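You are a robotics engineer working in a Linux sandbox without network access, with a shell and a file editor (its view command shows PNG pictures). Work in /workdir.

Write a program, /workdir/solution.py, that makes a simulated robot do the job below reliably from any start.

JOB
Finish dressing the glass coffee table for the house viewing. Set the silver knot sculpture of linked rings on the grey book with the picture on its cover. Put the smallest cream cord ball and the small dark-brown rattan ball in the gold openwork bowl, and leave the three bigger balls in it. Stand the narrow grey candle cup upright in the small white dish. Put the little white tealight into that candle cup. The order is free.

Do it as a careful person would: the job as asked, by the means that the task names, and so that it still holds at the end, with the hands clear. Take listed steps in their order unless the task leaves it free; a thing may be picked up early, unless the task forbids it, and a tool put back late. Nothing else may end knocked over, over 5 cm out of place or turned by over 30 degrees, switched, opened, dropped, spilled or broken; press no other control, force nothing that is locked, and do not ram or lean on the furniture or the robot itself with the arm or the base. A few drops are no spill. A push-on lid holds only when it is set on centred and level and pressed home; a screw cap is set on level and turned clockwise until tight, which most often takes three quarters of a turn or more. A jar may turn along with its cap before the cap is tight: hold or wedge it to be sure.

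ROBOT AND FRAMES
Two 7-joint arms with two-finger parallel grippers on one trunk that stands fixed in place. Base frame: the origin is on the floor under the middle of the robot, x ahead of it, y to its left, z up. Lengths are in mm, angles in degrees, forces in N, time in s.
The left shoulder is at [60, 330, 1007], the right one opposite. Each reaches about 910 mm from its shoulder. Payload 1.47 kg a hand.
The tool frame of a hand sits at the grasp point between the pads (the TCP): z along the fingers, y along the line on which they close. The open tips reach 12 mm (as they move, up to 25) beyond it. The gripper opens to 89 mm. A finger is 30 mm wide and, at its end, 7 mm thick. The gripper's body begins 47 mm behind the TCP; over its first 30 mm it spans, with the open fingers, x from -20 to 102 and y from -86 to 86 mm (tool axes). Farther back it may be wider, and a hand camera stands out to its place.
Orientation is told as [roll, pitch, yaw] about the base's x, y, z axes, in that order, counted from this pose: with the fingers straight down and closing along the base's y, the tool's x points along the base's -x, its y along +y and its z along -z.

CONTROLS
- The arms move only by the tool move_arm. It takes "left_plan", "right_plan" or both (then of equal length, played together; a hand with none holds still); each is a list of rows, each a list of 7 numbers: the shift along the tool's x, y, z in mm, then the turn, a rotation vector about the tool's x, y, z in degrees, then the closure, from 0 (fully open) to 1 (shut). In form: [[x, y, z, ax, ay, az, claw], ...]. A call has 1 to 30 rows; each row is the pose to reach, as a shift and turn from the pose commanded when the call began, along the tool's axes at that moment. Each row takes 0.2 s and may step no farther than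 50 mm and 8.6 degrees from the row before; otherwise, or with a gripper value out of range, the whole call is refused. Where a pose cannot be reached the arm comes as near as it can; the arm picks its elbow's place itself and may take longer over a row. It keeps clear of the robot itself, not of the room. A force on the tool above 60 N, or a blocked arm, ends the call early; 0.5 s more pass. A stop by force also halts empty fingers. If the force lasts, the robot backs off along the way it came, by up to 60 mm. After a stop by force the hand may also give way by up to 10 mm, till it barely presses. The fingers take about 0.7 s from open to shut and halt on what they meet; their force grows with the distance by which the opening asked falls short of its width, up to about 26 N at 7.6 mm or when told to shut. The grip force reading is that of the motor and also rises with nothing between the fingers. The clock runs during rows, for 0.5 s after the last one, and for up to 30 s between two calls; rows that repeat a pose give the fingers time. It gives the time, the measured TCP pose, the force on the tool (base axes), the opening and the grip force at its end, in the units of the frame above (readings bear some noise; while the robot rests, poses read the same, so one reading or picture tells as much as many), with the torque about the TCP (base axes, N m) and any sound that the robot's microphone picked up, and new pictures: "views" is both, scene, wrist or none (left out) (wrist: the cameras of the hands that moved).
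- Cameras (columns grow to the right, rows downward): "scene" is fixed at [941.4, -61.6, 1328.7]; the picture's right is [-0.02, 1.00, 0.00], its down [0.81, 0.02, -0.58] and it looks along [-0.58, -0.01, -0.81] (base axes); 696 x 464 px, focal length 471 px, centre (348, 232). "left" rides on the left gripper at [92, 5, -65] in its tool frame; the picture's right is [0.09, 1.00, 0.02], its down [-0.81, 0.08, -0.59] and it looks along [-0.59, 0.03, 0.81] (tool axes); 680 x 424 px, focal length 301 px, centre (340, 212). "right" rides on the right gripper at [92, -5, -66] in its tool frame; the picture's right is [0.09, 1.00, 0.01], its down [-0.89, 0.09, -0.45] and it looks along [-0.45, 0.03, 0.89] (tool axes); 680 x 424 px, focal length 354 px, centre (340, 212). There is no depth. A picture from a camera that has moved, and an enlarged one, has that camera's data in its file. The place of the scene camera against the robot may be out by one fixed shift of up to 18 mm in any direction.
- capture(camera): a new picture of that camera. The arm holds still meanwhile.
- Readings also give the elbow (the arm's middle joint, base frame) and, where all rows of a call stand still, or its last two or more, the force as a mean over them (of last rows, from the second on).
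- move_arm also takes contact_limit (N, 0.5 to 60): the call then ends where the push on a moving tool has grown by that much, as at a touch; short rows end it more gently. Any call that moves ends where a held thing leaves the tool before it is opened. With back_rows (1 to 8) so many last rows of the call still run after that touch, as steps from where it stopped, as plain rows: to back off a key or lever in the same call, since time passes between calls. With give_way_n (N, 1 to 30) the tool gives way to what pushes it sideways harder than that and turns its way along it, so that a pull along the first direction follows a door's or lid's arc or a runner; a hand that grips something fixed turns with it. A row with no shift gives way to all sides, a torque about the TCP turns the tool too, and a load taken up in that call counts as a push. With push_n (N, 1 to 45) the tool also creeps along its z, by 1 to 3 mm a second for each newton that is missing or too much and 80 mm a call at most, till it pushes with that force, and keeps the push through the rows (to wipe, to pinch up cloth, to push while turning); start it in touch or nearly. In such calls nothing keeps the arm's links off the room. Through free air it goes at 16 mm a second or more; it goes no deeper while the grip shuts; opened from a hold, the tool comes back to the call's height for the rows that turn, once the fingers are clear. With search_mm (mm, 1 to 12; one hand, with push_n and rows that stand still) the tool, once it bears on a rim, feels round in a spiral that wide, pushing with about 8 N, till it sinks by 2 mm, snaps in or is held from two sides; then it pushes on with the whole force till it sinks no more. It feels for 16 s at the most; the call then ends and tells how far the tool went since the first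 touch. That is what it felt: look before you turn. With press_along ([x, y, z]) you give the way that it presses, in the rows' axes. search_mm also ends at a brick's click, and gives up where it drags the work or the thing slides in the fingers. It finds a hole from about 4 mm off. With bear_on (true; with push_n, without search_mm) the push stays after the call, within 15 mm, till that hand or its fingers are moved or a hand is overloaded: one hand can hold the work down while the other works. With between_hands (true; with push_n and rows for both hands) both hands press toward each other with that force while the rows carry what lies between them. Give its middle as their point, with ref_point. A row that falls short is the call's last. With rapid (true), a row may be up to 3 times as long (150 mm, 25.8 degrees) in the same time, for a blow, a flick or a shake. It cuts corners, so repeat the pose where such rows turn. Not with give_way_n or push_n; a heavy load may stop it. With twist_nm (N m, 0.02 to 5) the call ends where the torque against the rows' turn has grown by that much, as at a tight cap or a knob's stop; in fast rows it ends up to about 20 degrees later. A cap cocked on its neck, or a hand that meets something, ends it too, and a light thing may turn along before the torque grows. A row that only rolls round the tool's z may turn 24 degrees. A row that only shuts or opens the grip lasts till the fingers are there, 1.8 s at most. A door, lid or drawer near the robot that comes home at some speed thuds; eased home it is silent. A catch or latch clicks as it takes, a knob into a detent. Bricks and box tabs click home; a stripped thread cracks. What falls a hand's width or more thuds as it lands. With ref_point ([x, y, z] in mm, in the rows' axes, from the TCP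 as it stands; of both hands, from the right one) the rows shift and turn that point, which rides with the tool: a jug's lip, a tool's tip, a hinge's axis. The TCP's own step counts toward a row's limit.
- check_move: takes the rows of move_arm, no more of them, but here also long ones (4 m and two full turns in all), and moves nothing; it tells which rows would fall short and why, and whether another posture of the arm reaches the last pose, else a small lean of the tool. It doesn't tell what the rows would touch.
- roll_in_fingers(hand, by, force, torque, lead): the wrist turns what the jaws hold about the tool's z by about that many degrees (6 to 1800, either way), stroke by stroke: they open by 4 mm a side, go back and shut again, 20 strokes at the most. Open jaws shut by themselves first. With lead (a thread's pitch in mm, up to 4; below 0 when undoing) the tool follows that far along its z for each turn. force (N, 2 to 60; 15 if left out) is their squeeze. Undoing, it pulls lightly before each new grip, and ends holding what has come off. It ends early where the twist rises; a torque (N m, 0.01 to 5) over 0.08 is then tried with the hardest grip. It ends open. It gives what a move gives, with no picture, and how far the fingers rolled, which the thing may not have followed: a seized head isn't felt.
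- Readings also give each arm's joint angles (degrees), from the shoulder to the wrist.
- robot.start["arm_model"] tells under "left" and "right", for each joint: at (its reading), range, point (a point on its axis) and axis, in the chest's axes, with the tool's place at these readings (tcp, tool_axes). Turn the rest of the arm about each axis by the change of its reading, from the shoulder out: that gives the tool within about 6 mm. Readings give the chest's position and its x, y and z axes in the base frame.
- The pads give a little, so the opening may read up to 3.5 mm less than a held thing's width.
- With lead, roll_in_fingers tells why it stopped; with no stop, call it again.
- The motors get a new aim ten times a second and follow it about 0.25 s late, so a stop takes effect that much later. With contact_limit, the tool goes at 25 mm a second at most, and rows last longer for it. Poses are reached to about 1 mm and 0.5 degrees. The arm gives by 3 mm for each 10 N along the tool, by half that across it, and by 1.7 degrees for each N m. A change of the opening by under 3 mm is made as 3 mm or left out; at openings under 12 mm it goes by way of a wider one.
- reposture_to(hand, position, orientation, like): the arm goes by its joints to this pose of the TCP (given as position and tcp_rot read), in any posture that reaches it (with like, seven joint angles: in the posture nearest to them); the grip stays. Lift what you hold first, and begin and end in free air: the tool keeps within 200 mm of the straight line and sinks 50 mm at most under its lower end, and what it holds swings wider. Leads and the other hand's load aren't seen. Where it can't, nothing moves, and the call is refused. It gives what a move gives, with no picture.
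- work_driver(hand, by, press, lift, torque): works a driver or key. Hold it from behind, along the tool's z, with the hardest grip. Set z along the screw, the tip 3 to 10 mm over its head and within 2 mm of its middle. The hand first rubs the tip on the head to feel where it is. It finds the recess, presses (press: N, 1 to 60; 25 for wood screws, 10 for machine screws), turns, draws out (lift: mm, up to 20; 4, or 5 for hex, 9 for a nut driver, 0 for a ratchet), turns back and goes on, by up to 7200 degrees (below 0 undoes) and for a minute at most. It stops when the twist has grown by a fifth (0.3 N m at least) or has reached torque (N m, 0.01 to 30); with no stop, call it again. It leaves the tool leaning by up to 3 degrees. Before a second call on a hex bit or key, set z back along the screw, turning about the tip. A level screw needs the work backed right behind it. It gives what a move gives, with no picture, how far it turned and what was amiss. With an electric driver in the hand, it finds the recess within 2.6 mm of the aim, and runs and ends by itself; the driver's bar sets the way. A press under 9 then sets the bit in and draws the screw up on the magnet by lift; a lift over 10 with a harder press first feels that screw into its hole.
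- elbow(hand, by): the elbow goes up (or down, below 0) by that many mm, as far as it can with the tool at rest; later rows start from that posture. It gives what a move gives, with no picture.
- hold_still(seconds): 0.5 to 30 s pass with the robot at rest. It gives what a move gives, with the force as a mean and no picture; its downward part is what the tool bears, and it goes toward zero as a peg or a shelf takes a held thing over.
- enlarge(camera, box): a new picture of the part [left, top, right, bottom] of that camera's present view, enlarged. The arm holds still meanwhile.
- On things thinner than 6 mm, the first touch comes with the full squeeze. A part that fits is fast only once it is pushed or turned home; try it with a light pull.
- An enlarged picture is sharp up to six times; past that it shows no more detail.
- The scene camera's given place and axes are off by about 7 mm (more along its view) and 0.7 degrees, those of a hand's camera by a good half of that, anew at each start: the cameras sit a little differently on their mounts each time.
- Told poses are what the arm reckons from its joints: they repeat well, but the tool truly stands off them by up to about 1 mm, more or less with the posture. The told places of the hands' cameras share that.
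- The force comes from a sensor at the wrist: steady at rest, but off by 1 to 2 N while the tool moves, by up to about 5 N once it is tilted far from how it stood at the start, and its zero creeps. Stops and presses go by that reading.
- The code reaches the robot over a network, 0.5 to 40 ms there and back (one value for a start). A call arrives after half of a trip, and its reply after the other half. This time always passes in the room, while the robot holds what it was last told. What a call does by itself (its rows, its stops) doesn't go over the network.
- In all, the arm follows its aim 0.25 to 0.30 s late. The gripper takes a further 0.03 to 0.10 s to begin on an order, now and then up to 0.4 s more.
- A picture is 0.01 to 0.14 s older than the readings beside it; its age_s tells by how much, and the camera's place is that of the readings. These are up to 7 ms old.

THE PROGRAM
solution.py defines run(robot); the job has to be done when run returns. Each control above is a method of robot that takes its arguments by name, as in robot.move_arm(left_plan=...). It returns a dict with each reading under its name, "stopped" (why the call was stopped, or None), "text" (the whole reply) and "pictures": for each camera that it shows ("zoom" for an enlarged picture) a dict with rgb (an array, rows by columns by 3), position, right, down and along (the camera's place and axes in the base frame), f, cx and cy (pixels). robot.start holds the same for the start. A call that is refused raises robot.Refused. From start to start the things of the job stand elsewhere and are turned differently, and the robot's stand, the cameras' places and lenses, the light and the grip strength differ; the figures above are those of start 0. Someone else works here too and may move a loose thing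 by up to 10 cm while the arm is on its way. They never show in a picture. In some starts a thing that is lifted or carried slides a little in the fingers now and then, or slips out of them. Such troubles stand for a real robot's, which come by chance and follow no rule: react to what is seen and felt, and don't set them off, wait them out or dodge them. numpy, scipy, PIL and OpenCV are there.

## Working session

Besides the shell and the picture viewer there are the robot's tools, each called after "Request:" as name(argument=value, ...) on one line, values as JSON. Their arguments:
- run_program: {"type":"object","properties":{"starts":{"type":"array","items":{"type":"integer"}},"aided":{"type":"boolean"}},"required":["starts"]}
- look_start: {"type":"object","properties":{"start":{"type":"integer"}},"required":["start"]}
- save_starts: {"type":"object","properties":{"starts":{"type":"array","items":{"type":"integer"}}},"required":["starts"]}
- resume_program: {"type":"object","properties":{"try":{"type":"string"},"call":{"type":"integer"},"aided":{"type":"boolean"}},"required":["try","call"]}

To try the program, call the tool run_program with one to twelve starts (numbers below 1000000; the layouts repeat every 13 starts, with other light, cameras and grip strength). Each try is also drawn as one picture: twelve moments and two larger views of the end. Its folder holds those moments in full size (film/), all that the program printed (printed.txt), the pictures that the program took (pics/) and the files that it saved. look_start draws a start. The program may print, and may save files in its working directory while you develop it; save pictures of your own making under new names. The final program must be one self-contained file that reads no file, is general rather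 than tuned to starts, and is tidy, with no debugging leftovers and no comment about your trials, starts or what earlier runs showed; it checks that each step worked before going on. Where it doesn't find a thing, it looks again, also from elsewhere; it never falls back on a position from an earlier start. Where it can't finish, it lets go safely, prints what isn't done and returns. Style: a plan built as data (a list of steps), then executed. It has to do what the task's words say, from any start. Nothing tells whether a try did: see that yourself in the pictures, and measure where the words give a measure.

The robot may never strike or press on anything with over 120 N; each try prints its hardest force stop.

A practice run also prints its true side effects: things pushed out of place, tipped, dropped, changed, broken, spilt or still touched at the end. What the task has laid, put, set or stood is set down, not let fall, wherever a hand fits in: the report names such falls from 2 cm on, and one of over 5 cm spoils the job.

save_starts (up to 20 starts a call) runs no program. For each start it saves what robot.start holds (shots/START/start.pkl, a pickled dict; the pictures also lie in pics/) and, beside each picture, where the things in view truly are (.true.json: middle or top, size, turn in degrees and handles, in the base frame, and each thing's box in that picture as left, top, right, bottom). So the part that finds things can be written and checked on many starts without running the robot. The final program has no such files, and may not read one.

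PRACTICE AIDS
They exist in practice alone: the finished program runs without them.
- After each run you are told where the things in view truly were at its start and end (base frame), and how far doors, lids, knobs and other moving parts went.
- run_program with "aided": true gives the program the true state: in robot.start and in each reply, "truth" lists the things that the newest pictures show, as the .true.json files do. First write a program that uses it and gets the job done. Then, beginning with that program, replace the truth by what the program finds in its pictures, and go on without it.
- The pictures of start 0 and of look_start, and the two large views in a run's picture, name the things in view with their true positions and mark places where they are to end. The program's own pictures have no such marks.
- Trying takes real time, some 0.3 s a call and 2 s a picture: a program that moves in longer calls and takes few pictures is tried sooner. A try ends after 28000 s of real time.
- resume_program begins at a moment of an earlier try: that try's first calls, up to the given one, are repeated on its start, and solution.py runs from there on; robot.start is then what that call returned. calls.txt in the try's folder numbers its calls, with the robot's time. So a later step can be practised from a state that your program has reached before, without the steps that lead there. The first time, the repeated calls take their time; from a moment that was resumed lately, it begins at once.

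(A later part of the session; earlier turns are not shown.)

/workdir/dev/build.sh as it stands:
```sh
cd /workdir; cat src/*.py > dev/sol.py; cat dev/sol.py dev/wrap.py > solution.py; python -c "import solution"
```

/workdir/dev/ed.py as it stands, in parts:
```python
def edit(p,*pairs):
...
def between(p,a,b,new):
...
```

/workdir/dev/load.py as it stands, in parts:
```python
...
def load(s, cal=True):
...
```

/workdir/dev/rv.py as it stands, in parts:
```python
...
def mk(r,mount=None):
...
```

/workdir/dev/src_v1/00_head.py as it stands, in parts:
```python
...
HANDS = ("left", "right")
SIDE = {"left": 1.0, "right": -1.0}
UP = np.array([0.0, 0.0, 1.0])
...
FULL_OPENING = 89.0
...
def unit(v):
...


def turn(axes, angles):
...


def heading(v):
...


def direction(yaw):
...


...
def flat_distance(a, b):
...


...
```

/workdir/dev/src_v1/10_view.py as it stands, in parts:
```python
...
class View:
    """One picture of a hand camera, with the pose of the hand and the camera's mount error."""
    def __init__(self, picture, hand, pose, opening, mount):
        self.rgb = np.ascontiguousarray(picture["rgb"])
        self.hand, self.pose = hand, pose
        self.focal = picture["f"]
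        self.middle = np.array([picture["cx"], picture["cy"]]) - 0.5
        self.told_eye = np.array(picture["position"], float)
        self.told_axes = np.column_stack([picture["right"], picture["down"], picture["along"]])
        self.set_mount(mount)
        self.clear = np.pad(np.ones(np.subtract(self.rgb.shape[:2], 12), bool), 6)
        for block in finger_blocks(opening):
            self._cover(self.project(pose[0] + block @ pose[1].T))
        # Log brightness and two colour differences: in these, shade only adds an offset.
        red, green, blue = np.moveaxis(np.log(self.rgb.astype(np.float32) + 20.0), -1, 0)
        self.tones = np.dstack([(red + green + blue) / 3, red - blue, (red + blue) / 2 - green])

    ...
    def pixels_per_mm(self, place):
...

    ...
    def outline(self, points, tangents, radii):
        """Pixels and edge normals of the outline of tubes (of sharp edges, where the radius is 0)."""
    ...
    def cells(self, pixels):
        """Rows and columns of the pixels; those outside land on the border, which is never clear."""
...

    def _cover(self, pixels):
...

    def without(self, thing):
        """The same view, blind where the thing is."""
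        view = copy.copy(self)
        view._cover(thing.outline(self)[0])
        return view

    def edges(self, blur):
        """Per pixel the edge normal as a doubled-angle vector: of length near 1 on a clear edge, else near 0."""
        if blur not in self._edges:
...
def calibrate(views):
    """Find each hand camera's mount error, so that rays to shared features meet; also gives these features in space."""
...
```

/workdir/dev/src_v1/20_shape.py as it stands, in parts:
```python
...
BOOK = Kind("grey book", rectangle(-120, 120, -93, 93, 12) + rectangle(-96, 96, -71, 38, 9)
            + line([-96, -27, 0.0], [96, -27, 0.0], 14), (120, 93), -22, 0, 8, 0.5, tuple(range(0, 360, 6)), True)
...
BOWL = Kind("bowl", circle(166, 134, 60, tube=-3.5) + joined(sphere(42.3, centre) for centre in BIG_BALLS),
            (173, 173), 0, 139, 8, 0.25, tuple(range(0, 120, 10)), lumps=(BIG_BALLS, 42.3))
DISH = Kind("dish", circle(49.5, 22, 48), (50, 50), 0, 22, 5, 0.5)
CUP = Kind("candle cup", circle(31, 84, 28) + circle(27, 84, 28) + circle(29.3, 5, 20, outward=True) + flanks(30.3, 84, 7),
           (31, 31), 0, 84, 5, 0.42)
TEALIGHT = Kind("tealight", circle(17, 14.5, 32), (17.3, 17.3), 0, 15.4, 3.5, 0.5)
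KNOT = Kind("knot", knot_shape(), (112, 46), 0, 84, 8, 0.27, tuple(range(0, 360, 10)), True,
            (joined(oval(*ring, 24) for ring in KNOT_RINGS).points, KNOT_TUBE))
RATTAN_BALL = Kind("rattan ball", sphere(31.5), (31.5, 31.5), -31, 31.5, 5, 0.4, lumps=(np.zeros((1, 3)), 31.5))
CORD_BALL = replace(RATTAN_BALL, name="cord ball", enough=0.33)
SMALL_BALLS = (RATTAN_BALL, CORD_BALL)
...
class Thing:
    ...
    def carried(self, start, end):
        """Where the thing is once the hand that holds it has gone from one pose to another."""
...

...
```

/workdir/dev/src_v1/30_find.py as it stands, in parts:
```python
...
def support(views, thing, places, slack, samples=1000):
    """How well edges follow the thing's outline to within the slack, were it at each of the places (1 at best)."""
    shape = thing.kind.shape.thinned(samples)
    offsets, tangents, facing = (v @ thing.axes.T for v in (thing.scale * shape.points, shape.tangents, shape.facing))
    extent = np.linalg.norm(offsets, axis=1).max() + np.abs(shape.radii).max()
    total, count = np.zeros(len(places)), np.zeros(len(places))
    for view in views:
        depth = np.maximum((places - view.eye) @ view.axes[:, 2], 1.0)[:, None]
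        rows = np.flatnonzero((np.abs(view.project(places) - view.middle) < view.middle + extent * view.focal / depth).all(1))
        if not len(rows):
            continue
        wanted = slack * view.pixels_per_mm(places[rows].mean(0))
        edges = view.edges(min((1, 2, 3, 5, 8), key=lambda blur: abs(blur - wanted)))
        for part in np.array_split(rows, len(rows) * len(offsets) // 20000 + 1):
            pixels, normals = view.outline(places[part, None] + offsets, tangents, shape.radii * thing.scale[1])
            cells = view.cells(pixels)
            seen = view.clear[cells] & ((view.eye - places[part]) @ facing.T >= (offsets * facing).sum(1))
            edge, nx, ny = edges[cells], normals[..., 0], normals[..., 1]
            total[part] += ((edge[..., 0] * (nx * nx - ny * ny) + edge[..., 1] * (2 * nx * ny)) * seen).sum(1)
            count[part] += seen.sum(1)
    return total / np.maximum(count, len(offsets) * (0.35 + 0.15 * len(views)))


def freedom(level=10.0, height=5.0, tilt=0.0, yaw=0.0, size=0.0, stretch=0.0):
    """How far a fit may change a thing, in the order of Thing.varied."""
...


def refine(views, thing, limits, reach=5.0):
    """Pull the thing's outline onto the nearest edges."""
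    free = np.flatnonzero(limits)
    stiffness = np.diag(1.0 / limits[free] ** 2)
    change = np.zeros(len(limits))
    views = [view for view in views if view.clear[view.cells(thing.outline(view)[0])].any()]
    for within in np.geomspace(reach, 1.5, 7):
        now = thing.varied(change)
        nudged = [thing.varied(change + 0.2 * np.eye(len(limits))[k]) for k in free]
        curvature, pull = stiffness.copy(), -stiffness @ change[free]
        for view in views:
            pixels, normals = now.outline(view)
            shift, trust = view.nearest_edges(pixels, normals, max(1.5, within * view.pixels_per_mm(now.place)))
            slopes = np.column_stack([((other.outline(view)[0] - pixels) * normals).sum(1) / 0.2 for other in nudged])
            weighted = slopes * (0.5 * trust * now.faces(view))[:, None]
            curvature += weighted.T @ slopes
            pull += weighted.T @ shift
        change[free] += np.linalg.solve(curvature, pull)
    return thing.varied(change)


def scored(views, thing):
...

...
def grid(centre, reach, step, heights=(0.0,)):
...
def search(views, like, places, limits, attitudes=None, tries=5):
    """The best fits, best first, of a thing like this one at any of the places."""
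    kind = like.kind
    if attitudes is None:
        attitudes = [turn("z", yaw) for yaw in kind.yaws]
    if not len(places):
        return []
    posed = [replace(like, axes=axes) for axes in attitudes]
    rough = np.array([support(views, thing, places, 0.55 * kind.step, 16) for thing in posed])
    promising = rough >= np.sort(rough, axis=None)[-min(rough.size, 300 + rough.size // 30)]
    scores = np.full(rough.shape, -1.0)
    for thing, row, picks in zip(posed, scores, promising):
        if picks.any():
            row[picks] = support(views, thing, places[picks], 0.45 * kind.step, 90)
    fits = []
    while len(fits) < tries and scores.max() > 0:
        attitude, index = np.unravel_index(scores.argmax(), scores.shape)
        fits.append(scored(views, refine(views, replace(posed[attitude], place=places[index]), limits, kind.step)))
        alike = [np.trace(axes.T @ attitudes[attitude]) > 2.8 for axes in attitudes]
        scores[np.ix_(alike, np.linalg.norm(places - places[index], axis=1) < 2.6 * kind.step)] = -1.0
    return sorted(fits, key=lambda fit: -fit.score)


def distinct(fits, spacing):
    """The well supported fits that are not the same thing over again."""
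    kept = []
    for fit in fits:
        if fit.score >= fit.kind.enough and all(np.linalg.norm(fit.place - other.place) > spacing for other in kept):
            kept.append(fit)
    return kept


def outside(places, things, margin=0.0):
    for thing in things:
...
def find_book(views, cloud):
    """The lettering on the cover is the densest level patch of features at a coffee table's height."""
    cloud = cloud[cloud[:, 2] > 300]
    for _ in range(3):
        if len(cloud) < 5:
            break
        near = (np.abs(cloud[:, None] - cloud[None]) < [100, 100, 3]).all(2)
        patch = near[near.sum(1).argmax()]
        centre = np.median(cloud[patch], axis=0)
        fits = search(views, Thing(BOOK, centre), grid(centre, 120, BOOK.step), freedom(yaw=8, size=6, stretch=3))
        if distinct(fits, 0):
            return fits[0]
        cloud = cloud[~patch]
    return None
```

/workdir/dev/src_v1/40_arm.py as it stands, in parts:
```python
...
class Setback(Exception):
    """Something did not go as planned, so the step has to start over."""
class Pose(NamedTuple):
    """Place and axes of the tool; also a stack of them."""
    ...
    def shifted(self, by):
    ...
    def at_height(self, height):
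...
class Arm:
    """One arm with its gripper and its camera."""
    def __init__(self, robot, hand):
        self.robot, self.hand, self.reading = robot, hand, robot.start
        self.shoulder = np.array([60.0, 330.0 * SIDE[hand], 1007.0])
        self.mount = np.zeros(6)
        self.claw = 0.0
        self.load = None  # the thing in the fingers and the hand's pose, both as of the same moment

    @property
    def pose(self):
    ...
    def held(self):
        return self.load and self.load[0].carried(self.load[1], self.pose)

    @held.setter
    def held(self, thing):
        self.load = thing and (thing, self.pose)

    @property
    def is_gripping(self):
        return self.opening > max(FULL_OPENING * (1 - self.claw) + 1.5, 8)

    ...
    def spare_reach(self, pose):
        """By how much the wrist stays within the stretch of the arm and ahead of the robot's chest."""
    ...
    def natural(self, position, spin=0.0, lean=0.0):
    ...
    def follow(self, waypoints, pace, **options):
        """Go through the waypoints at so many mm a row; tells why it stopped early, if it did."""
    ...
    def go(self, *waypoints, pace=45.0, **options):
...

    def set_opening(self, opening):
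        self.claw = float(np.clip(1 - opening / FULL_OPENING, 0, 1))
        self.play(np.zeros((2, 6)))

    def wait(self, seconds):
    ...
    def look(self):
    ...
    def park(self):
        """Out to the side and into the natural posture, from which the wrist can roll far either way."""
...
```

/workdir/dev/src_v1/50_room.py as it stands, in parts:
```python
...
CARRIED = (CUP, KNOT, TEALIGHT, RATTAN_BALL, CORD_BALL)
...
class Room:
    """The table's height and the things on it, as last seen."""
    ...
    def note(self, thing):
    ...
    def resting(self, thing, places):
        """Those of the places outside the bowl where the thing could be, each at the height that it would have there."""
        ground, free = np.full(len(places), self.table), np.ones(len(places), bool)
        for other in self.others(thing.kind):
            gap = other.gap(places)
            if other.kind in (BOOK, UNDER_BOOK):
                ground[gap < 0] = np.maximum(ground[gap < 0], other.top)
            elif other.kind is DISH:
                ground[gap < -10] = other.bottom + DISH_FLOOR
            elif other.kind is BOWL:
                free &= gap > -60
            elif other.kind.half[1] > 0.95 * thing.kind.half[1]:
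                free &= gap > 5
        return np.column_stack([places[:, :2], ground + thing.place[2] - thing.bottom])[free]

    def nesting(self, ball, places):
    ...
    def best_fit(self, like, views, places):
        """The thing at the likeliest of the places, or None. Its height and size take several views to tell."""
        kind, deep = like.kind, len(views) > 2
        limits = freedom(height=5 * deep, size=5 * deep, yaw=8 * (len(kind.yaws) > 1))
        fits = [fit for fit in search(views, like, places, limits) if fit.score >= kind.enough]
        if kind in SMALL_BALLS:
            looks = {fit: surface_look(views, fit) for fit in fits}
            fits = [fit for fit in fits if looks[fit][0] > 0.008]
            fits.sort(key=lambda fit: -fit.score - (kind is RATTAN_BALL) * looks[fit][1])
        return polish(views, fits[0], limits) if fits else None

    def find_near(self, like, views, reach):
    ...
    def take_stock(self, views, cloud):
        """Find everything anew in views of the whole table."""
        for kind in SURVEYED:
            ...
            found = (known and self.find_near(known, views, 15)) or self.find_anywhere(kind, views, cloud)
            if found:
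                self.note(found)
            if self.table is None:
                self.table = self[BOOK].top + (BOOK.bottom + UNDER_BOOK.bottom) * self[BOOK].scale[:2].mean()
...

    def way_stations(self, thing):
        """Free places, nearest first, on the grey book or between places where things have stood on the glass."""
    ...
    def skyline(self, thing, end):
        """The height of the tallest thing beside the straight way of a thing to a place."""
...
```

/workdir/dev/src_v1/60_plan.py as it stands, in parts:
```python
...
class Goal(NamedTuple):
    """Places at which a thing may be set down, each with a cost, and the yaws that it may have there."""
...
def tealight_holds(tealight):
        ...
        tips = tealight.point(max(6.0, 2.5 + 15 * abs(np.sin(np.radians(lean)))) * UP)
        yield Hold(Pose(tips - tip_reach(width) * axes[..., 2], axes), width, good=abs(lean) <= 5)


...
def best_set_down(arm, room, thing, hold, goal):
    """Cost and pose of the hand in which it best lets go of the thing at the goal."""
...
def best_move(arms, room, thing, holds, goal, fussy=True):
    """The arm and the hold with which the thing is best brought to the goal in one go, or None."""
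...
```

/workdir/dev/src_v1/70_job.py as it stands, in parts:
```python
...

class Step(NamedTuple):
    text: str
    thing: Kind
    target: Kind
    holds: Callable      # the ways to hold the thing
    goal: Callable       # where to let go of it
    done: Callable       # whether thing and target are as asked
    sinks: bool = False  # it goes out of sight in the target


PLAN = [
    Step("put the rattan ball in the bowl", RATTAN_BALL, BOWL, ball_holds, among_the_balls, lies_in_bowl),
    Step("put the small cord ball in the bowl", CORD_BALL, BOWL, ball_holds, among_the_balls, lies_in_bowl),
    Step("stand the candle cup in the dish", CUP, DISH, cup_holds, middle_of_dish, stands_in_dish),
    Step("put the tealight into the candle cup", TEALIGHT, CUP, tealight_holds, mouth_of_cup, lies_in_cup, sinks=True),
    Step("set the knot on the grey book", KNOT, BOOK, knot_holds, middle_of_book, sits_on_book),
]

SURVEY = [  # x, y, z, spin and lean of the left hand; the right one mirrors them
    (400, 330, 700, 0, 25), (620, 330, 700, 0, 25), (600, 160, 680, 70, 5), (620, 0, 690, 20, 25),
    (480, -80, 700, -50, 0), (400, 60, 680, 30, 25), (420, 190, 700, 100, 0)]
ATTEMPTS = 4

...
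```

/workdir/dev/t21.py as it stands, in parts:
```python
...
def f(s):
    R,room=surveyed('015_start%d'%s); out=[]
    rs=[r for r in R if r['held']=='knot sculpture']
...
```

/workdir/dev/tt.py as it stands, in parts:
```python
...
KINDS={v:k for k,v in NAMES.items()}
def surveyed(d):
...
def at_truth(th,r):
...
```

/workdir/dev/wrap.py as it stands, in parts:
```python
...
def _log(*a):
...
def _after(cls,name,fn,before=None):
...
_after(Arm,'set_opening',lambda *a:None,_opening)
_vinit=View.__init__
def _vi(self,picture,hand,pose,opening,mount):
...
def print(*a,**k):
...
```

```bash
cd /workdir && grep -h 'picked w' runs/015*/log.txt | grep -E 'cord|tealight' | cut -c10-48 | paste - - ; ls shots | tr '\n' ' '; python - <<'E'
import json,glob,pickle,collections
c=collections.Counter()
for f in glob.glob('/workdir/shots/*/pics/*.true.json'):
    T=json.load(open(f)); T=T if isinstance(T,list) else T.get('things',T)
    for t in T:
        if t['name'] in('tealight','narrow candle cup','knot sculpture','trinket dish'): c[t['name'],t.get('tilt')]+=1
print(c)
E
cat dev/e10.py | head -50
```

```text
   picked w 51.6 /66.1 3.3 cord ball [2	   picked w 34.8 /35.3 27.6 tealight [3
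   picked w 52.1 /64.9 5.6 cord ball [6	   picked w 34.4 /34.2 25.7 tealight [6
   picked w 34.4 /34.6 25.6 tealight [6	   picked w 49.6 /63.5 6.3 cord ball [3
   picked w 50.0 /64.3 3.9 cord ball [6	   picked w 34.0 /33.9 24.7 tealight [ 
   picked w 34.4 /34.4 25.1 tealight [ 	   picked w 50.0 /63.8 3.4 cord ball [6
   picked w 33.8 /34.0 27.8 tealight [ 	   picked w 49.1 /63.4 4.4 cord ball [6
   picked w 34.0 /33.6 27.9 tealight [6	   picked w 34.0 /34.1 28.1 tealight [6
   picked w 49.9 /63.6 5.5 cord ball [7	   picked w 50.5 /63.5 5.4 cord ball [7
   picked w 33.6 /33.8 27.8 tealight [ 	   picked w 33.6 /34.0 27.8 tealight [ 
   picked w 49.6 /63.7 3.4 cord ball [7	   picked w 34.0 /33.7 27.2 tealight [ 
   picked w 34.0 /34.2 28.0 tealight [ 	
0 1 10 11 12 13 14 15 16 17 18 19 2 3 4 5 6 7 8 9 Counter({('knot sculpture', 0): 60, ('narrow candle cup', 0): 60, ('trinket dish', None): 60, ('tealight', 0): 60, ('trinket dish', 0): 18})

np.set_printoptions(precision=1, suppress=True, linewidth=170)
def run(robot):
    a=Arm(robot,'right')
    def truth(): return {t['name']:t for t in a.reading['truth']}
    a.go(a.natural([560,-80,650],0,15)); a.reading=dict(a.reading,truth=robot.capture(camera='right')['truth']); T=truth(); book=T['grey design book']; B=np.array([*book['centre'][:2],book['foot_top_z'][1]])
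    out={}; rng=np.random.default_rng(0); first=True
    for lean,up,mode in [(5,6,'full')]+VAR*16:
        t=T['tealight']
        if t['tilt']>5 and t['tilt']<175: print('on side'); break
        base=np.array([*t['centre'][:2],t['foot_top_z'][0]]); axes=a.natural(base,rng.uniform(-20,20)*(not first),lean).axes
        g=Pose(base+up*UP-24.3*axes[:,2]+axes[:,0]*rng.uniform(-1.5,1.5),axes)
        a.go(g.shifted(25*UP)); a.set_opening(56); a.go(g,pace=10); a.set_opening(31.5 if mode=='soft' else 0)
        r=g.shifted(B-base+(80-up+3)*UP); a.go(g.at_height(r.position[2]+10),r.shifted(10*UP),pace=30); a.go(r,pace=4)
        if first: robot.capture(camera='right'); a.wait(0.5); first=False
        t0=truth()['tealight']
        if mode=='rapid': a.claw=0.0; a.play(np.zeros((2,6)),rapid=True)
        elif mode=='relax': a.set_opening(a.opening-2); a.set_opening(89)
        elif mode=='move': a.claw=0.0; a.play([[0,0,-1,0,0,0]]); a.play(np.zeros((1,6)))
        elif mode=='down': a.claw=0.0; a.play([[0,0,0.01*k,0,0,0] for k in range(1,6)])
        else: a.set_opening(89)
        T=truth(); t=T['tealight']
        out.setdefault((lean,up,mode),[]).append('%d%s'%(round(flat_distance(t['centre'],t0['centre'])),'F' if abs(t['tilt']-t0['tilt'])>20 else ''))
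    for k,v in out.items(): print(k,' '.join(v))
VAR=[(0,1.5,'full'),(0,3.5,'full'),(0,2,'relax'),(0,6,'relax'),(0,2,'soft'),(0,6,'soft'),(0,2,'move')]
```

```bash
cd /workdir && rm -rf dev/src_v1b && cp -r src dev/src_v1b && cd dev && python - <<'E'
from ed import *
edit('src/10_view.py',
 ("        self.clear = np.pad(", "        self.share = 0.5  # how much of an outline has to show for a full score\n        self.clear = np.pad("),
 ("        view._cover(thing.outline(self)[0])\n        return view\n",
  "        view._cover(thing.outline(self)[0])\n        view.share = 0.25\n        return view\n\n"
  "    def shown(self, thing):\n        \"\"\"The share of the thing's outline that is in plain sight.\"\"\"\n        return self.clear[self.cells(thing.outline(self)[0])].mean()\n"))
edit('src/30_find.py',
 ("len(offsets) * (0.35 + 0.15 * len(views)))", "len(offsets) * views[0].share * (0.7 + 0.3 * len(views)))"),
 ("    views = [view for view in views if view.clear[view.cells(thing.outline(view)[0])].any()]\n","    views = [view for view in views if view.shown(thing)]\n"),
 ('''def distinct(fits, spacing):
    """The well supported fits that are not the same thing over again."""
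    kept = []
    for fit in fits:
        if fit.score >= fit.kind.enough and all(np.linalg.norm(fit.place - other.place) > spacing for other in kept):
            kept.append(fit)
    return kept


''',''),
 ("        if distinct(fits, 0):\n","        if fits and fits[0].score >= BOOK.enough:\n"))
s=open('/workdir/src/30_find.py').read()+'''

def find_in_hand(view, held):
    """The held thing where the view shows it, if it has clearly slid or turned between the pads."""
    axes = view.pose.axes
    places = held.place + grid(0 * UP, (18, 0), 2, np.arange(-18, 19, 2)) @ axes.T
    turns = [0] if held.kind in SMALL_BALLS else range(-20, 21, 5)
    attitudes = [axes @ turn("y", angle) @ axes.T @ held.axes for angle in turns]
    fits = search([view], held, places, freedom(level=2, height=2, tilt=2 * (len(turns) > 1)), attitudes)
    return fits[0] if fits and fits[0].score > scored([view], held).score + 0.2 else held
'''
open('/workdir/src/30_find.py','w').write(s)
edit('src/50_room.py',
 ("        return np.column_stack([places[:, :2], ground + thing.place[2] - thing.bottom])[free]\n",
  "        rise = np.where(np.abs(ground - thing.bottom) > 4, ground - thing.bottom, 0)\n        return np.column_stack([places[:, :2], thing.place[2] + rise])[free]\n"),
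 ('''        kind, deep = like.kind, len(views) > 2
        limits = freedom(height=5 * deep, size=5 * deep, yaw=8 * (len(kind.yaws) > 1))
''','''        kind = like.kind
        limits = freedom(height=5 * (len(views) > 1), size=5 * (len(views) > 3), yaw=8 * (len(kind.yaws) > 1))
'''))
edit('src/40_arm.py',("max(FULL_OPENING * (1 - self.claw) + 1.5, 8)","max(FULL_OPENING * (1 - self.claw) + 0.8, 8)"))
edit('src/60_plan.py',("width, good=abs(lean) <= 5)","width, (lean / 8) ** 2)"))
E
sh build.sh; cat > t22.py <<'E'
from tt import *
from multiprocessing import Pool
def f(s):
    R,room=surveyed('015_start%d'%s); out=[]; rng=np.random.default_rng(s); load=None
    for i,r in enumerate(R):
        if r['held'] and not R[i-1]['held']:
            k=KINDS[r['held']]; p=R[i-1]; v=mk(p); th=at_truth(room[k],p)
            th=refine([v],th,freedom(level=3,height=0,yaw=2*k.boxy),4); load=(th,v.pose); s0=scored([v],th).score; n=0
        if r['held']:
            n+=1
            if n>2: continue
            v=mk(r); th=load[0].carried(load[1],v.pose); t0=time.time()
            a=find_in_hand(v,th); o='%-11s %d %d s0 %.2f s %.2f %s'%(k.name,s,r['n'],s0,scored([v],th).score,'same' if a is th else 'CHANGED %s %.2f'%((a.middle-th.middle)@v.pose.axes,a.score))
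            for j in range(3):
                ang=rng.uniform(0,6.3); d=8*np.array([np.cos(ang),0,np.sin(ang)]); b0=replace(th,place=th.place+v.pose.axes@d)
                b=find_in_hand(v,b0); e=(b.middle-th.middle)@v.pose.axes
                o+=' | %s%.0f,%.0f,%.0f'%('MISS ' if b is b0 else '',e[0],e[2],np.degrees(Rotation.from_matrix(b.axes@th.axes.T).magnitude()))
            out.append(o)
    return out
print('\n'.join(sorted(sum(Pool(2).map(f,[52,53,54,55,56,57]),[]))))
E
OMP_NUM_THREADS=1 python t22.py
```

```text
candle cup  52 135 s0 0.25 s 0.25 same | MISS 6,5,0 | -18,23,12 | -14,17,11
candle cup  52 138 s0 0.25 s 0.25 same | -17,22,12 | -14,19,10 | MISS -7,4,0
candle cup  53 186 s0 0.62 s 0.65 same | 1,-1,0 | 1,-0,0 | 1,-0,0
candle cup  53 189 s0 0.62 s 0.49 same | 1,-1,1 | MISS 6,-5,0 | 1,-1,1
candle cup  54 138 s0 0.28 s 0.24 same | -16,20,5 | -16,20,5 | -4,5,1
candle cup  54 141 s0 0.28 s 0.25 same | MISS -6,5,0 | MISS 4,-7,0 | 1,-1,0
candle cup  55 138 s0 0.50 s 0.49 same | -1,0,0 | -8,2,5 | -7,2,3
candle cup  55 141 s0 0.50 s 0.49 same | -1,0,1 | -7,2,4 | -0,0,0
candle cup  56 136 s0 0.35 s 0.37 same | -7,8,5 | -9,27,25 | -8,10,5
candle cup  56 139 s0 0.35 s 0.35 same | 7,18,26 | -11,28,25 | -10,27,25
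candle cup  57 137 s0 0.35 s 0.33 same | -10,13,5 | -10,13,5 | -10,13,5
candle cup  57 140 s0 0.35 s 0.33 same | -7,9,4 | -10,12,5 | -8,10,4
cord ball   52 101 s0 0.25 s 0.27 same | -7,12,0 | MISS 6,-5,0 | -6,7,0
cord ball   52 98 s0 0.25 s 0.25 same | MISS -6,5,0 | -11,12,0 | 6,24,0
cord ball   53 102 s0 0.37 s 0.32 same | -5,3,0 | -17,19,0 | -6,4,0
cord ball   53 99 s0 0.37 s 0.24 CHANGED [-5.5  3.1  3.3] 0.50 | MISS 3,-7,0 | -6,3,0 | -5,3,0
cord ball   54 101 s0 0.32 s 0.26 same | -9,12,0 | -12,13,0 | -10,12,0
cord ball   54 104 s0 0.32 s 0.13 CHANGED [-15.6   0.5  16.1] 0.35 | -12,11,0 | -16,17,0 | -12,11,0
cord ball   55 100 s0 0.46 s 0.28 same | -5,4,0 | -11,15,0 | MISS 7,3,0
cord ball   55 103 s0 0.46 s 0.34 same | MISS -8,0,0 | MISS -4,7,0 | MISS -6,-5,0
cord ball   56 102 s0 0.21 s 0.14 same | -9,12,0 | -15,22,0 | -10,12,0
cord ball   56 99 s0 0.21 s 0.17 CHANGED [-9.7 -2.7 14. ] 0.38 | -10,14,0 | MISS -5,6,0 | -10,14,0
cord ball   57 102 s0 0.28 s 0.23 CHANGED [-6.2  0.  11.8] 0.47 | MISS -4,7,0 | -6,12,0 | -6,11,0
cord ball   57 99 s0 0.28 s 0.16 same | MISS -7,3,0 | -7,10,0 | MISS -2,8,0
knot        52 226 s0 0.44 s 0.47 same | 1,0,1 | 1,0,1 | -1,1,2
knot        52 229 s0 0.44 s 0.43 same | MISS -0,8,0 | 1,2,3 | MISS -2,8,0
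knot        53 288 s0 0.44 s 0.42 same | MISS 6,-5,0 | MISS 3,-8,0 | MISS -8,-0,0
knot        53 291 s0 0.44 s 0.33 same | MISS 6,-5,0 | -3,4,9 | MISS -5,6,0
knot        54 227 s0 0.49 s 0.49 same | -2,0,4 | -2,1,4 | -2,2,2
knot        54 230 s0 0.49 s 0.51 same | -1,3,2 | -1,3,2 | -2,5,2
knot        55 240 s0 0.53 s 0.53 same | MISS -3,7,0 | -1,1,1 | -0,0,1
knot        55 243 s0 0.53 s 0.49 same | -0,1,0 | MISS -3,7,0 | MISS 1,-8,0
knot        56 207 s0 0.45 s 0.45 same | MISS -6,-5,0 | MISS -2,-8,0 | MISS -7,4,0
knot        56 210 s0 0.45 s 0.42 same | MISS 1,-8,0 | MISS 4,-7,0 | MISS 4,-7,0
knot        57 239 s0 0.48 s 0.47 same | MISS -8,-1,0 | MISS -3,-7,0 | MISS 1,8,0
knot        57 242 s0 0.48 s 0.45 same | MISS 7,-5,0 | MISS 5,-6,0 | MISS 0,-8,0
rattan ball 52 62 s0 0.73 s 0.66 same | 1,-2,0 | 1,-2,0 | 1,-2,0
rattan ball 52 65 s0 0.73 s 0.65 same | 0,0,0 | 1,-1,0 | -1,2,0
rattan ball 53 63 s0 0.75 s 0.77 same | 1,-1,0 | 1,-1,0 | 1,-1,0
rattan ball 53 66 s0 0.75 s 0.60 same | 1,-1,0 | 1,-1,0 | 1,-1,0
rattan ball 54 62 s0 0.58 s 0.57 same | -2,3,0 | -3,4,0 | -2,3,0
rattan ball 54 65 s0 0.58 s 0.03 CHANGED [-12.1  -0.3   4.3] 0.65 | -12,4,0 | -11,4,0 | -12,4,0
rattan ball 55 63 s0 0.69 s 0.71 same | MISS 4,-7,0 | MISS 6,-6,0 | -5,7,0
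rattan ball 55 66 s0 0.69 s 0.68 same | -5,7,0 | -5,7,0 | -5,7,0
rattan ball 56 63 s0 0.65 s 0.62 same | -4,6,0 | -4,5,0 | -4,6,0
rattan ball 56 66 s0 0.65 s 0.54 same | -6,8,0 | -4,6,0 | -6,8,0
rattan ball 57 63 s0 0.74 s 0.71 same | -1,2,0 | -0,1,0 | MISS 4,-7,0
rattan ball 57 66 s0 0.74 s 0.60 same | MISS -4,7,0 | MISS -6,5,0 | -1,3,0
tealight    52 192 s0 0.67 s 0.62 same | 15,-10,12 | 15,-10,12 | 11,-7,17
tealight    52 195 s0 0.67 s 0.60 same | MISS 5,-6,0 | -5,2,6 | -2,1,3
tealight    53 253 s0 0.61 s 0.60 same | -4,2,6 | 2,-2,2 | MISS -6,6,0
tealight    53 256 s0 0.61 s 0.63 same | 9,-8,4 | 8,-7,4 | 4,-3,1
tealight    55 205 s0 0.62 s 0.64 same | 1,-1,2 | 6,-6,3 | 7,-6,3
tealight    55 208 s0 0.62 s 0.75 same | 4,-4,1 | -0,0,4 | -1,1,5
tealight    56 172 s0 0.60 s 0.62 same | 5,-4,1 | -4,4,5 | -6,6,9
tealight    56 175 s0 0.60 s 0.60 same | 4,-3,0 | 5,-3,1 | 5,-3,1
tealight    57 204 s0 0.56 s 0.66 CHANGED [ 8.5  0.6 -4.5] 0.87 | 9,-5,23 | 8,-4,23 | 8,-4,23
tealight    57 207 s0 0.56 s 0.70 same | 3,-3,2 | 10,-5,20 | 4,-3,1
```

```bash
cd /workdir/dev && python - <<'E'
from ed import *
between('src/30_find.py','def find_in_hand',None,'''def slide_between(before, after, held):
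    """How far the held thing's edges have shifted from one picture of its hand's camera to another."""
    scale = after.pixels_per_mm(held.middle)
    reach = int(20 * scale)
    pattern = before.edges(2) * (after.clear & ~after.without(held).clear)[..., None]
    agreement = cv2.matchTemplate(np.pad(after.edges(2), [(reach, reach), (reach, reach), (0, 0)]), pattern, cv2.TM_CCORR)
    return float(np.hypot(*np.subtract(cv2.minMaxLoc(agreement)[3], reach)) / scale)
''')
edit('src/50_room.py',
 ('''            if found:
                self.note(found)
            if self.table''','''            if found or (known and kind not in CARRIED):
                self.note(found or known)
            if self.table'''))
edit('src/40_arm.py',
 ('''    def set_opening(self''','''    def ease_to(self, pose, pace, force):
        """Go to the very pose, without touching anything on the way."""
        self.go(pose, pace=pace, contact_limit=force)
        if np.linalg.norm(self.pose.position - pose.position) > 4:
            raise Setback(f"the {self.hand} arm fell short")

    def set_opening(self'''))
between('src/70_job.py','class Step(NamedTuple)','SURVEY = [','''class Step(NamedTuple):
    text: str
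    thing: Kind
    target: Kind
    holds: Callable      # the ways to hold the thing
    goal: Callable       # where to let go of it
    done: Callable       # whether thing and target are as asked
    snug: bool = False   # it fits only if it has not slid in the fingers
    sinks: bool = False  # it goes out of sight in the target, where the fingers cannot follow


PLAN = [
    Step("put the rattan ball in the bowl", RATTAN_BALL, BOWL, ball_holds, among_the_balls, lies_in_bowl),
    Step("put the small cord ball in the bowl", CORD_BALL, BOWL, ball_holds, among_the_balls, lies_in_bowl),
    Step("stand the candle cup in the dish", CUP, DISH, cup_holds, middle_of_dish, stands_in_dish, snug=True),
    Step("put the tealight into the cup", TEALIGHT, CUP, tealight_holds, mouth_of_cup, lies_in_cup, snug=True, sinks=True),
    Step("set the knot on the grey book", KNOT, BOOK, knot_holds, middle_of_book, sits_on_book),
]

''')
between('src/70_job.py','ATTEMPTS = 4',None,'''ATTEMPTS = 7


# ---------------------------------------------------------------- carrying it out

class Job:
    def __init__(self, robot):
        self.robot = robot
        self.arms = [Arm(robot, hand) for hand in HANDS]
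        self.room = Room()
        self.sunk = set()
        self.survey_shifts = itertools.cycle([0 * UP] + [50 * direction(yaw) for yaw in (180, 60, 300)])

    @property
    def travel_height(self):
        return self.room.table + 205

    def rise(self, arm):
        if self.room.table and arm.pose.position[2] < self.travel_height - 3:
            arm.follow([arm.pose.at_height(self.travel_height)], 25)

    def make_way(self, arm):
        for other in self.arms:
            self.rise(other)
            if other is not arm:
                other.park()

    def survey(self):
        """Look over the whole table with both hands, each time from other places."""
        views, shift = [], next(self.survey_shifts)
        for arm in self.arms:
            self.make_way(arm)
            arm.park()
            side = SIDE[arm.hand]
            for x, y, z, spin, lean in SURVEY:
                arm.go(arm.natural(shift + [x, side * y, z], side * spin, lean))
                views.append(arm.look())
        mounts, cloud = calibrate(views)
        for arm in self.arms:
            arm.mount = mounts[arm.hand]
        self.room.take_stock(views, cloud)

    def peer(self, arm, pose, target):
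        """A view of the target from about this pose, shifted so that a held thing does not hide it."""
        if not arm.held:
            arm.go(pose)
            return arm.look()
        blinkered = arm.grip_view.without(arm.load)

        def merit(shift):
            shown = blinkered.shown(target.carried(pose.shifted(shift), blinkered.pose))
            return shown - np.linalg.norm(shift) / 800 - (arm.spare_reach(pose.shifted(shift)) < 20)

        arm.go(pose.shifted(max(grid(0 * UP, 90, 30), key=merit)), pace=30)
        return arm.look().without(arm.held)

    def look_around(self, thing):
        """Close views of the thing from three sides; a hand that holds something keeps it level."""
        arm = min(self.arms, key=lambda arm: (not arm.held, flat_distance(arm.shoulder, thing.place)))
        self.make_way(arm)
        lean, views = np.clip((thing.place[0] - 300) / 10, 0, 28), []
        for stance in ((-65, lean / 4), (0, lean), (65, lean / 4)):
            axes = arm.natural(thing.place, *stance).axes
            if arm.held:
                axes = turn("z", heading(axes[:, 0]) - heading(arm.pose.axes[:, 0])) @ arm.pose.axes
            x, y, _ = thing.place + axes @ [50, 0, -200]
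            views.append(self.peer(arm, Pose(np.array([max(x, 270), y, max(self.travel_height, thing.top + 140)]), axes), thing))
        return views

    def relocate(self, kind, views=None):
        """Find the thing again, by close views, near where it was last; tells whether it is there."""
        known = self.room.things.get(kind)
        found = known and self.room.find_near(known, views or self.look_around(known), 150)
        if found:
            self.room.note(found)
        return bool(found)

    def confirm(self, kind, view):
        """Correct the thing's place by the view; False if that shows it is no longer where it was."""
        known = self.room[kind]
        if view.shown(known) < 0.2:
            return True
        found = self.room.find_near(known, [view], 15)
        rival = self.room.find_near(known, [view], 110)
        if not found or flat_distance(found.place, known.place) > 12 or (rival and rival.score > found.score + 0.1):
            return False
        self.room.note(found)
        return True

    def choose(self, step):
        """The arm, the hold and the way station, if it takes one, for the next move of the step's thing."""
        room, thing = self.room, self.room[step.thing]
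        goal = step.goal(room, thing)
        move = best_move(self.arms, room, thing, step.holds, goal)
        if move:
            return *move, None
        for place in room.way_stations(thing):
            station = Goal(place[None])
            farther = replace(thing, place=place + 8 * unit(thing.place - place) * [1, 1, 0])
            if all(best_move(self.arms, room, there, step.holds, goal) for there in (farther, replace(thing, place=place))):
                move = best_move(self.arms, room, thing, step.holds, station, fussy=False)
                if move:
                    return *move, station
        raise Setback(f"neither arm can bring the {thing.kind.name} there")

    def pick_up(self, arm, kind, hold):
        planned = self.room[kind]
        self.make_way(arm)
        grip = hold.pose
        for height in (self.travel_height, planned.top + 50):
            arm.go(grip.at_height(height))
            if not self.confirm(kind, arm.look()):
                raise Setback(f"the {kind.name} is not where it was")
            thing = self.room[kind]
            rotation = turn("z", (thing.yaw - planned.yaw) * kind.boxy)
            grip = Pose(thing.place + rotation @ (hold.pose.position - planned.place), rotation @ hold.pose.axes)
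        arm.set_opening(hold.opening)
        arm.go(grip.at_height(planned.top + 35))
        arm.ease_to(grip, 4, 12 if kind is KNOT else 5)
        arm.set_opening(hold.width - 19 if kind in SMALL_BALLS else 0)
        if not arm.is_gripping or arm.opening > hold.width + 7:
            raise Setback(f"the fingers did not close on the {kind.name}")
        arm.grip_view = arm.look()
        arm.load = refine([arm.grip_view], thing, freedom(level=3, height=0, yaw=2 * kind.boxy), 4)

    def carry(self, arm, hold, step, station):
        """Bring the held thing over its place, low but clear of everything; gives the pose in which to let go."""
        def rest():
            _, pose = best_set_down(arm, self.room, arm.held, hold._replace(pose=arm.pose), station or step.goal(self.room, arm.held))
            if not pose:
                raise Setback(f"the hand has no room to set the {step.thing.name} down")
            return pose

        end = rest()
        hang = max(arm.pose.position[2] - arm.held.bottom, 35)
        height = self.room.skyline(arm.held, end.position) + hang + 25
        arm.go(arm.pose.shifted(12 * UP), pace=4)
        arm.go(arm.pose.at_height(height), pace=25)
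        if not station:
            view = self.peer(arm, end.at_height(height), self.room[step.target])
            if not self.confirm(step.target, view) and not self.relocate(step.target):
                raise Setback(f"the {step.target.name} is not where it was")
            end = rest()
        arm.go(end.at_height(max(height, arm.pose.position[2])), end.shifted(25 * UP), pace=25)
        return end

    def check_aim(self, arm, step):
        """A last look, right above the target."""
        view, aimed_at = arm.look(), self.room[step.target]
        if not arm.is_gripping or slide_between(arm.grip_view, view, arm.held) > 2.5:
            raise Setback(f"the {step.thing.name} has slid in the fingers")
        if not self.confirm(step.target, view.without(arm.held)) or flat_distance(aimed_at.place, self.room[step.target].place) > 5:
            raise Setback(f"the {step.target.name} has been moved")

    def set_down(self, arm, hold, rest):
        """Lower the held thing until its weight has left the hand, then let go."""
        arm.wait(0.5)
        weight = max(-arm.reading[f"{arm.hand}_contact_force"][2], 0)
        arm.follow([rest.shifted(4 * UP)], 3, contact_limit=max(3.0, weight))
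        if not arm.follow([rest.shifted(-22 * UP)], 0.7, contact_limit=max(2.5, weight)):
            raise Setback(f"nothing was felt under the {arm.held.kind.name}")
        self.let_go(arm, min(hold.width + 12, hold.opening))

    def let_sink(self, arm, rest):
        """Hold the thing into the target's mouth and ease the grip before opening it, so that it goes straight down."""
        arm.follow([rest], 2, contact_limit=3)
        if np.linalg.norm(arm.pose.position - rest.position) > 4:
            raise Setback(f"the {arm.held.kind.name} does not go in")
        arm.set_opening(arm.opening - 2)
        self.let_go(arm, FULL_OPENING)

    def let_go(self, arm, opening):
        if arm.held:
            self.room.note(arm.held)
        arm.load = None
        arm.set_opening(opening)
        self.rise(arm)
        if opening < FULL_OPENING:
            arm.set_opening(FULL_OPENING)

    def deliver(self, arm, hold, step, station):
        rest = self.carry(arm, hold, step, station)
        if step.snug and not station:
            self.check_aim(arm, step)
        if step.sinks and not station:
            self.let_sink(arm, rest)
        else:
            self.set_down(arm, hold, rest)

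    def inspect(self, step, station):
        """See where the thing and its target are, now that the hand has let go."""
        room, views = self.room, self.look_around(self.room[step.thing])
        if self.relocate(step.thing, views):
            views = [view.without(room[step.thing]) for view in views]
        elif station or not step.sinks:
            raise Setback(f"the {step.thing.name} did not stay where it was put")
        if not station and not self.relocate(step.target, views):
            raise Setback(f"the {step.target.name} is not where it was")
        if step.sinks and self.is_done(step):
            self.sunk.add(room.things.pop(step.thing).kind)

    def transfer(self, step):
        """One move of the step's thing; if that cannot be finished, the thing is put back."""
        arm, hold, station = self.choose(step)
        self.pick_up(arm, step.thing, hold)
        try:
            self.deliver(arm, hold, step, station)
        except Setback:
            if arm.held and arm.is_gripping:
                self.deliver(arm, hold, step, Goal(arm.load.place[None], yaws=(arm.load.yaw,)))
            raise
        self.inspect(step, station)

    def free_hands(self):
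        """Set down what is still held, right where it is, and lift the hands clear."""
        for arm in self.arms:
            if arm.held and arm.is_gripping:
                arm.follow([arm.pose.at_height(self.room.table + 15)], 4, contact_limit=5)
            self.let_go(arm, arm.opening + 20 * arm.is_gripping)

    def is_done(self, step):
        things = self.room.things
        if step.thing not in things:
            return step.thing in self.sunk
        return step.target in things and step.done(things[step.thing], things[step.target])

    def carry_out(self, step):
        needed, in_doubt = (step.thing, step.target), False
        for _ in range(ATTEMPTS):
            try:
                if in_doubt and not all(self.relocate(kind) for kind in needed):
                    self.survey()
                if self.is_done(step):
                    return
                in_doubt = not all(kind in self.room.things for kind in needed)
                if not in_doubt:
                    self.transfer(step)
            except (Setback, self.robot.Refused) as trouble:
                print(f"{step.text}: {trouble}")
                self.free_hands()
                in_doubt = True


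def run(robot):
    job = Job(robot)
    for step in PLAN:
        job.carry_out(step)
    job.make_way(None)
    for step in PLAN:
        if not job.is_done(step):
            print(f"not done: {step.text}")
''')
edit('src/40_arm.py',
 ("        self.load = None  # the thing in the fingers and the hand's pose, both as of the same moment\n",
  "        self.load = None       # the thing in the fingers, as it stood when it was gripped\n        self.grip_view = None  # the picture taken then\n"),
 ('''        return self.load and self.load[0].carried(self.load[1], self.pose)

    @held.setter
    def held(self, thing):
        self.load = thing and (thing, self.pose)
''','''        return self.load and self.load.carried(self.grip_view.pose, self.pose)
'''))
edit('dev/wrap.py',("_vinit=View.__init__",'''_sb=slide_between
def slide_between(*a):
    r=_sb(*a); _log('  slide %.1f'%r); return r
_after(Job,'carry',lambda s,r,dt,arm,hold,step,station:_log('  rest',r.position,'station' if station else '',slide_between(arm.grip_view,arm.look(),arm.held) and '' if not step.snug else ''))
_after(Job,'confirm',lambda s,r,dt,kind,view:r or _log('  UNCONFIRMED',kind.name,'shown %.2f'%view.shown(s.room[kind])))
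_vinit=View.__init__'''))
E
sh build.sh; cat > t23.py <<'E'
from tt import *
from multiprocessing import Pool
def f(s):
    R,room=surveyed('015_start%d'%s); out={}
    for i,r in enumerate(R):
        if r['held'] and not R[i-1]['held']:
            k=KINDS[r['held']]; p=R[i-1]; v0=mk(p); th=at_truth(room[k],p)
        if r['held']:
            v=mk(r); out.setdefault(k.name,[]).append('%.1f'%slide_between(v0,v,th.carried(v0.pose,v.pose)))
    return '%d '%s+' | '.join(k+' '+' '.join(v) for k,v in out.items())
print('\n'.join(Pool(2).map(f,[52,53,54,55,56,57,58,60])))
E
OMP_NUM_THREADS=1 python t23.py
```

```text
52 rattan ball 0.0 0.0 | cord ball 0.4 0.5 | candle cup 0.0 0.4 | tealight 0.4 0.0 | knot 0.0 1.3 1.3 1.6 1.2 1.3
53 rattan ball 0.0 0.0 | cord ball 0.9 0.9 | candle cup 0.7 0.7 | tealight 0.0 0.7 | knot 0.0 1.1 0.5 0.7 4.0 2.3
54 rattan ball 0.0 12.3 | cord ball 0.0 1.2 | candle cup 0.0 0.0 | knot 0.0 0.0 0.0 0.0 0.0 0.4
55 rattan ball 0.0 0.0 | cord ball 1.7 1.8 | candle cup 0.0 0.0 | tealight 0.0 0.6 | knot 0.0 0.4 0.4 0.4 0.4 0.4
56 rattan ball 0.0 0.0 | cord ball 0.5 0.5 | candle cup 0.0 0.0 | tealight 0.0 0.4 | knot 0.0 0.5 0.5 0.5 0.9 0.6
57 rattan ball 0.0 0.0 | cord ball 0.7 0.7 | candle cup 0.0 0.0 | tealight 0.0 0.0 | knot 0.0 0.0
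58 rattan ball 0.0 0.0 | cord ball 0.0 0.0 | candle cup 0.0 0.4 | tealight 0.0 0.0 | knot 0.0 0.4
60 rattan ball 0.0 0.0 | cord ball 1.0 1.2 | candle cup 0.0 0.9 | tealight 0.0 0.6 | knot 0.0 0.5
```

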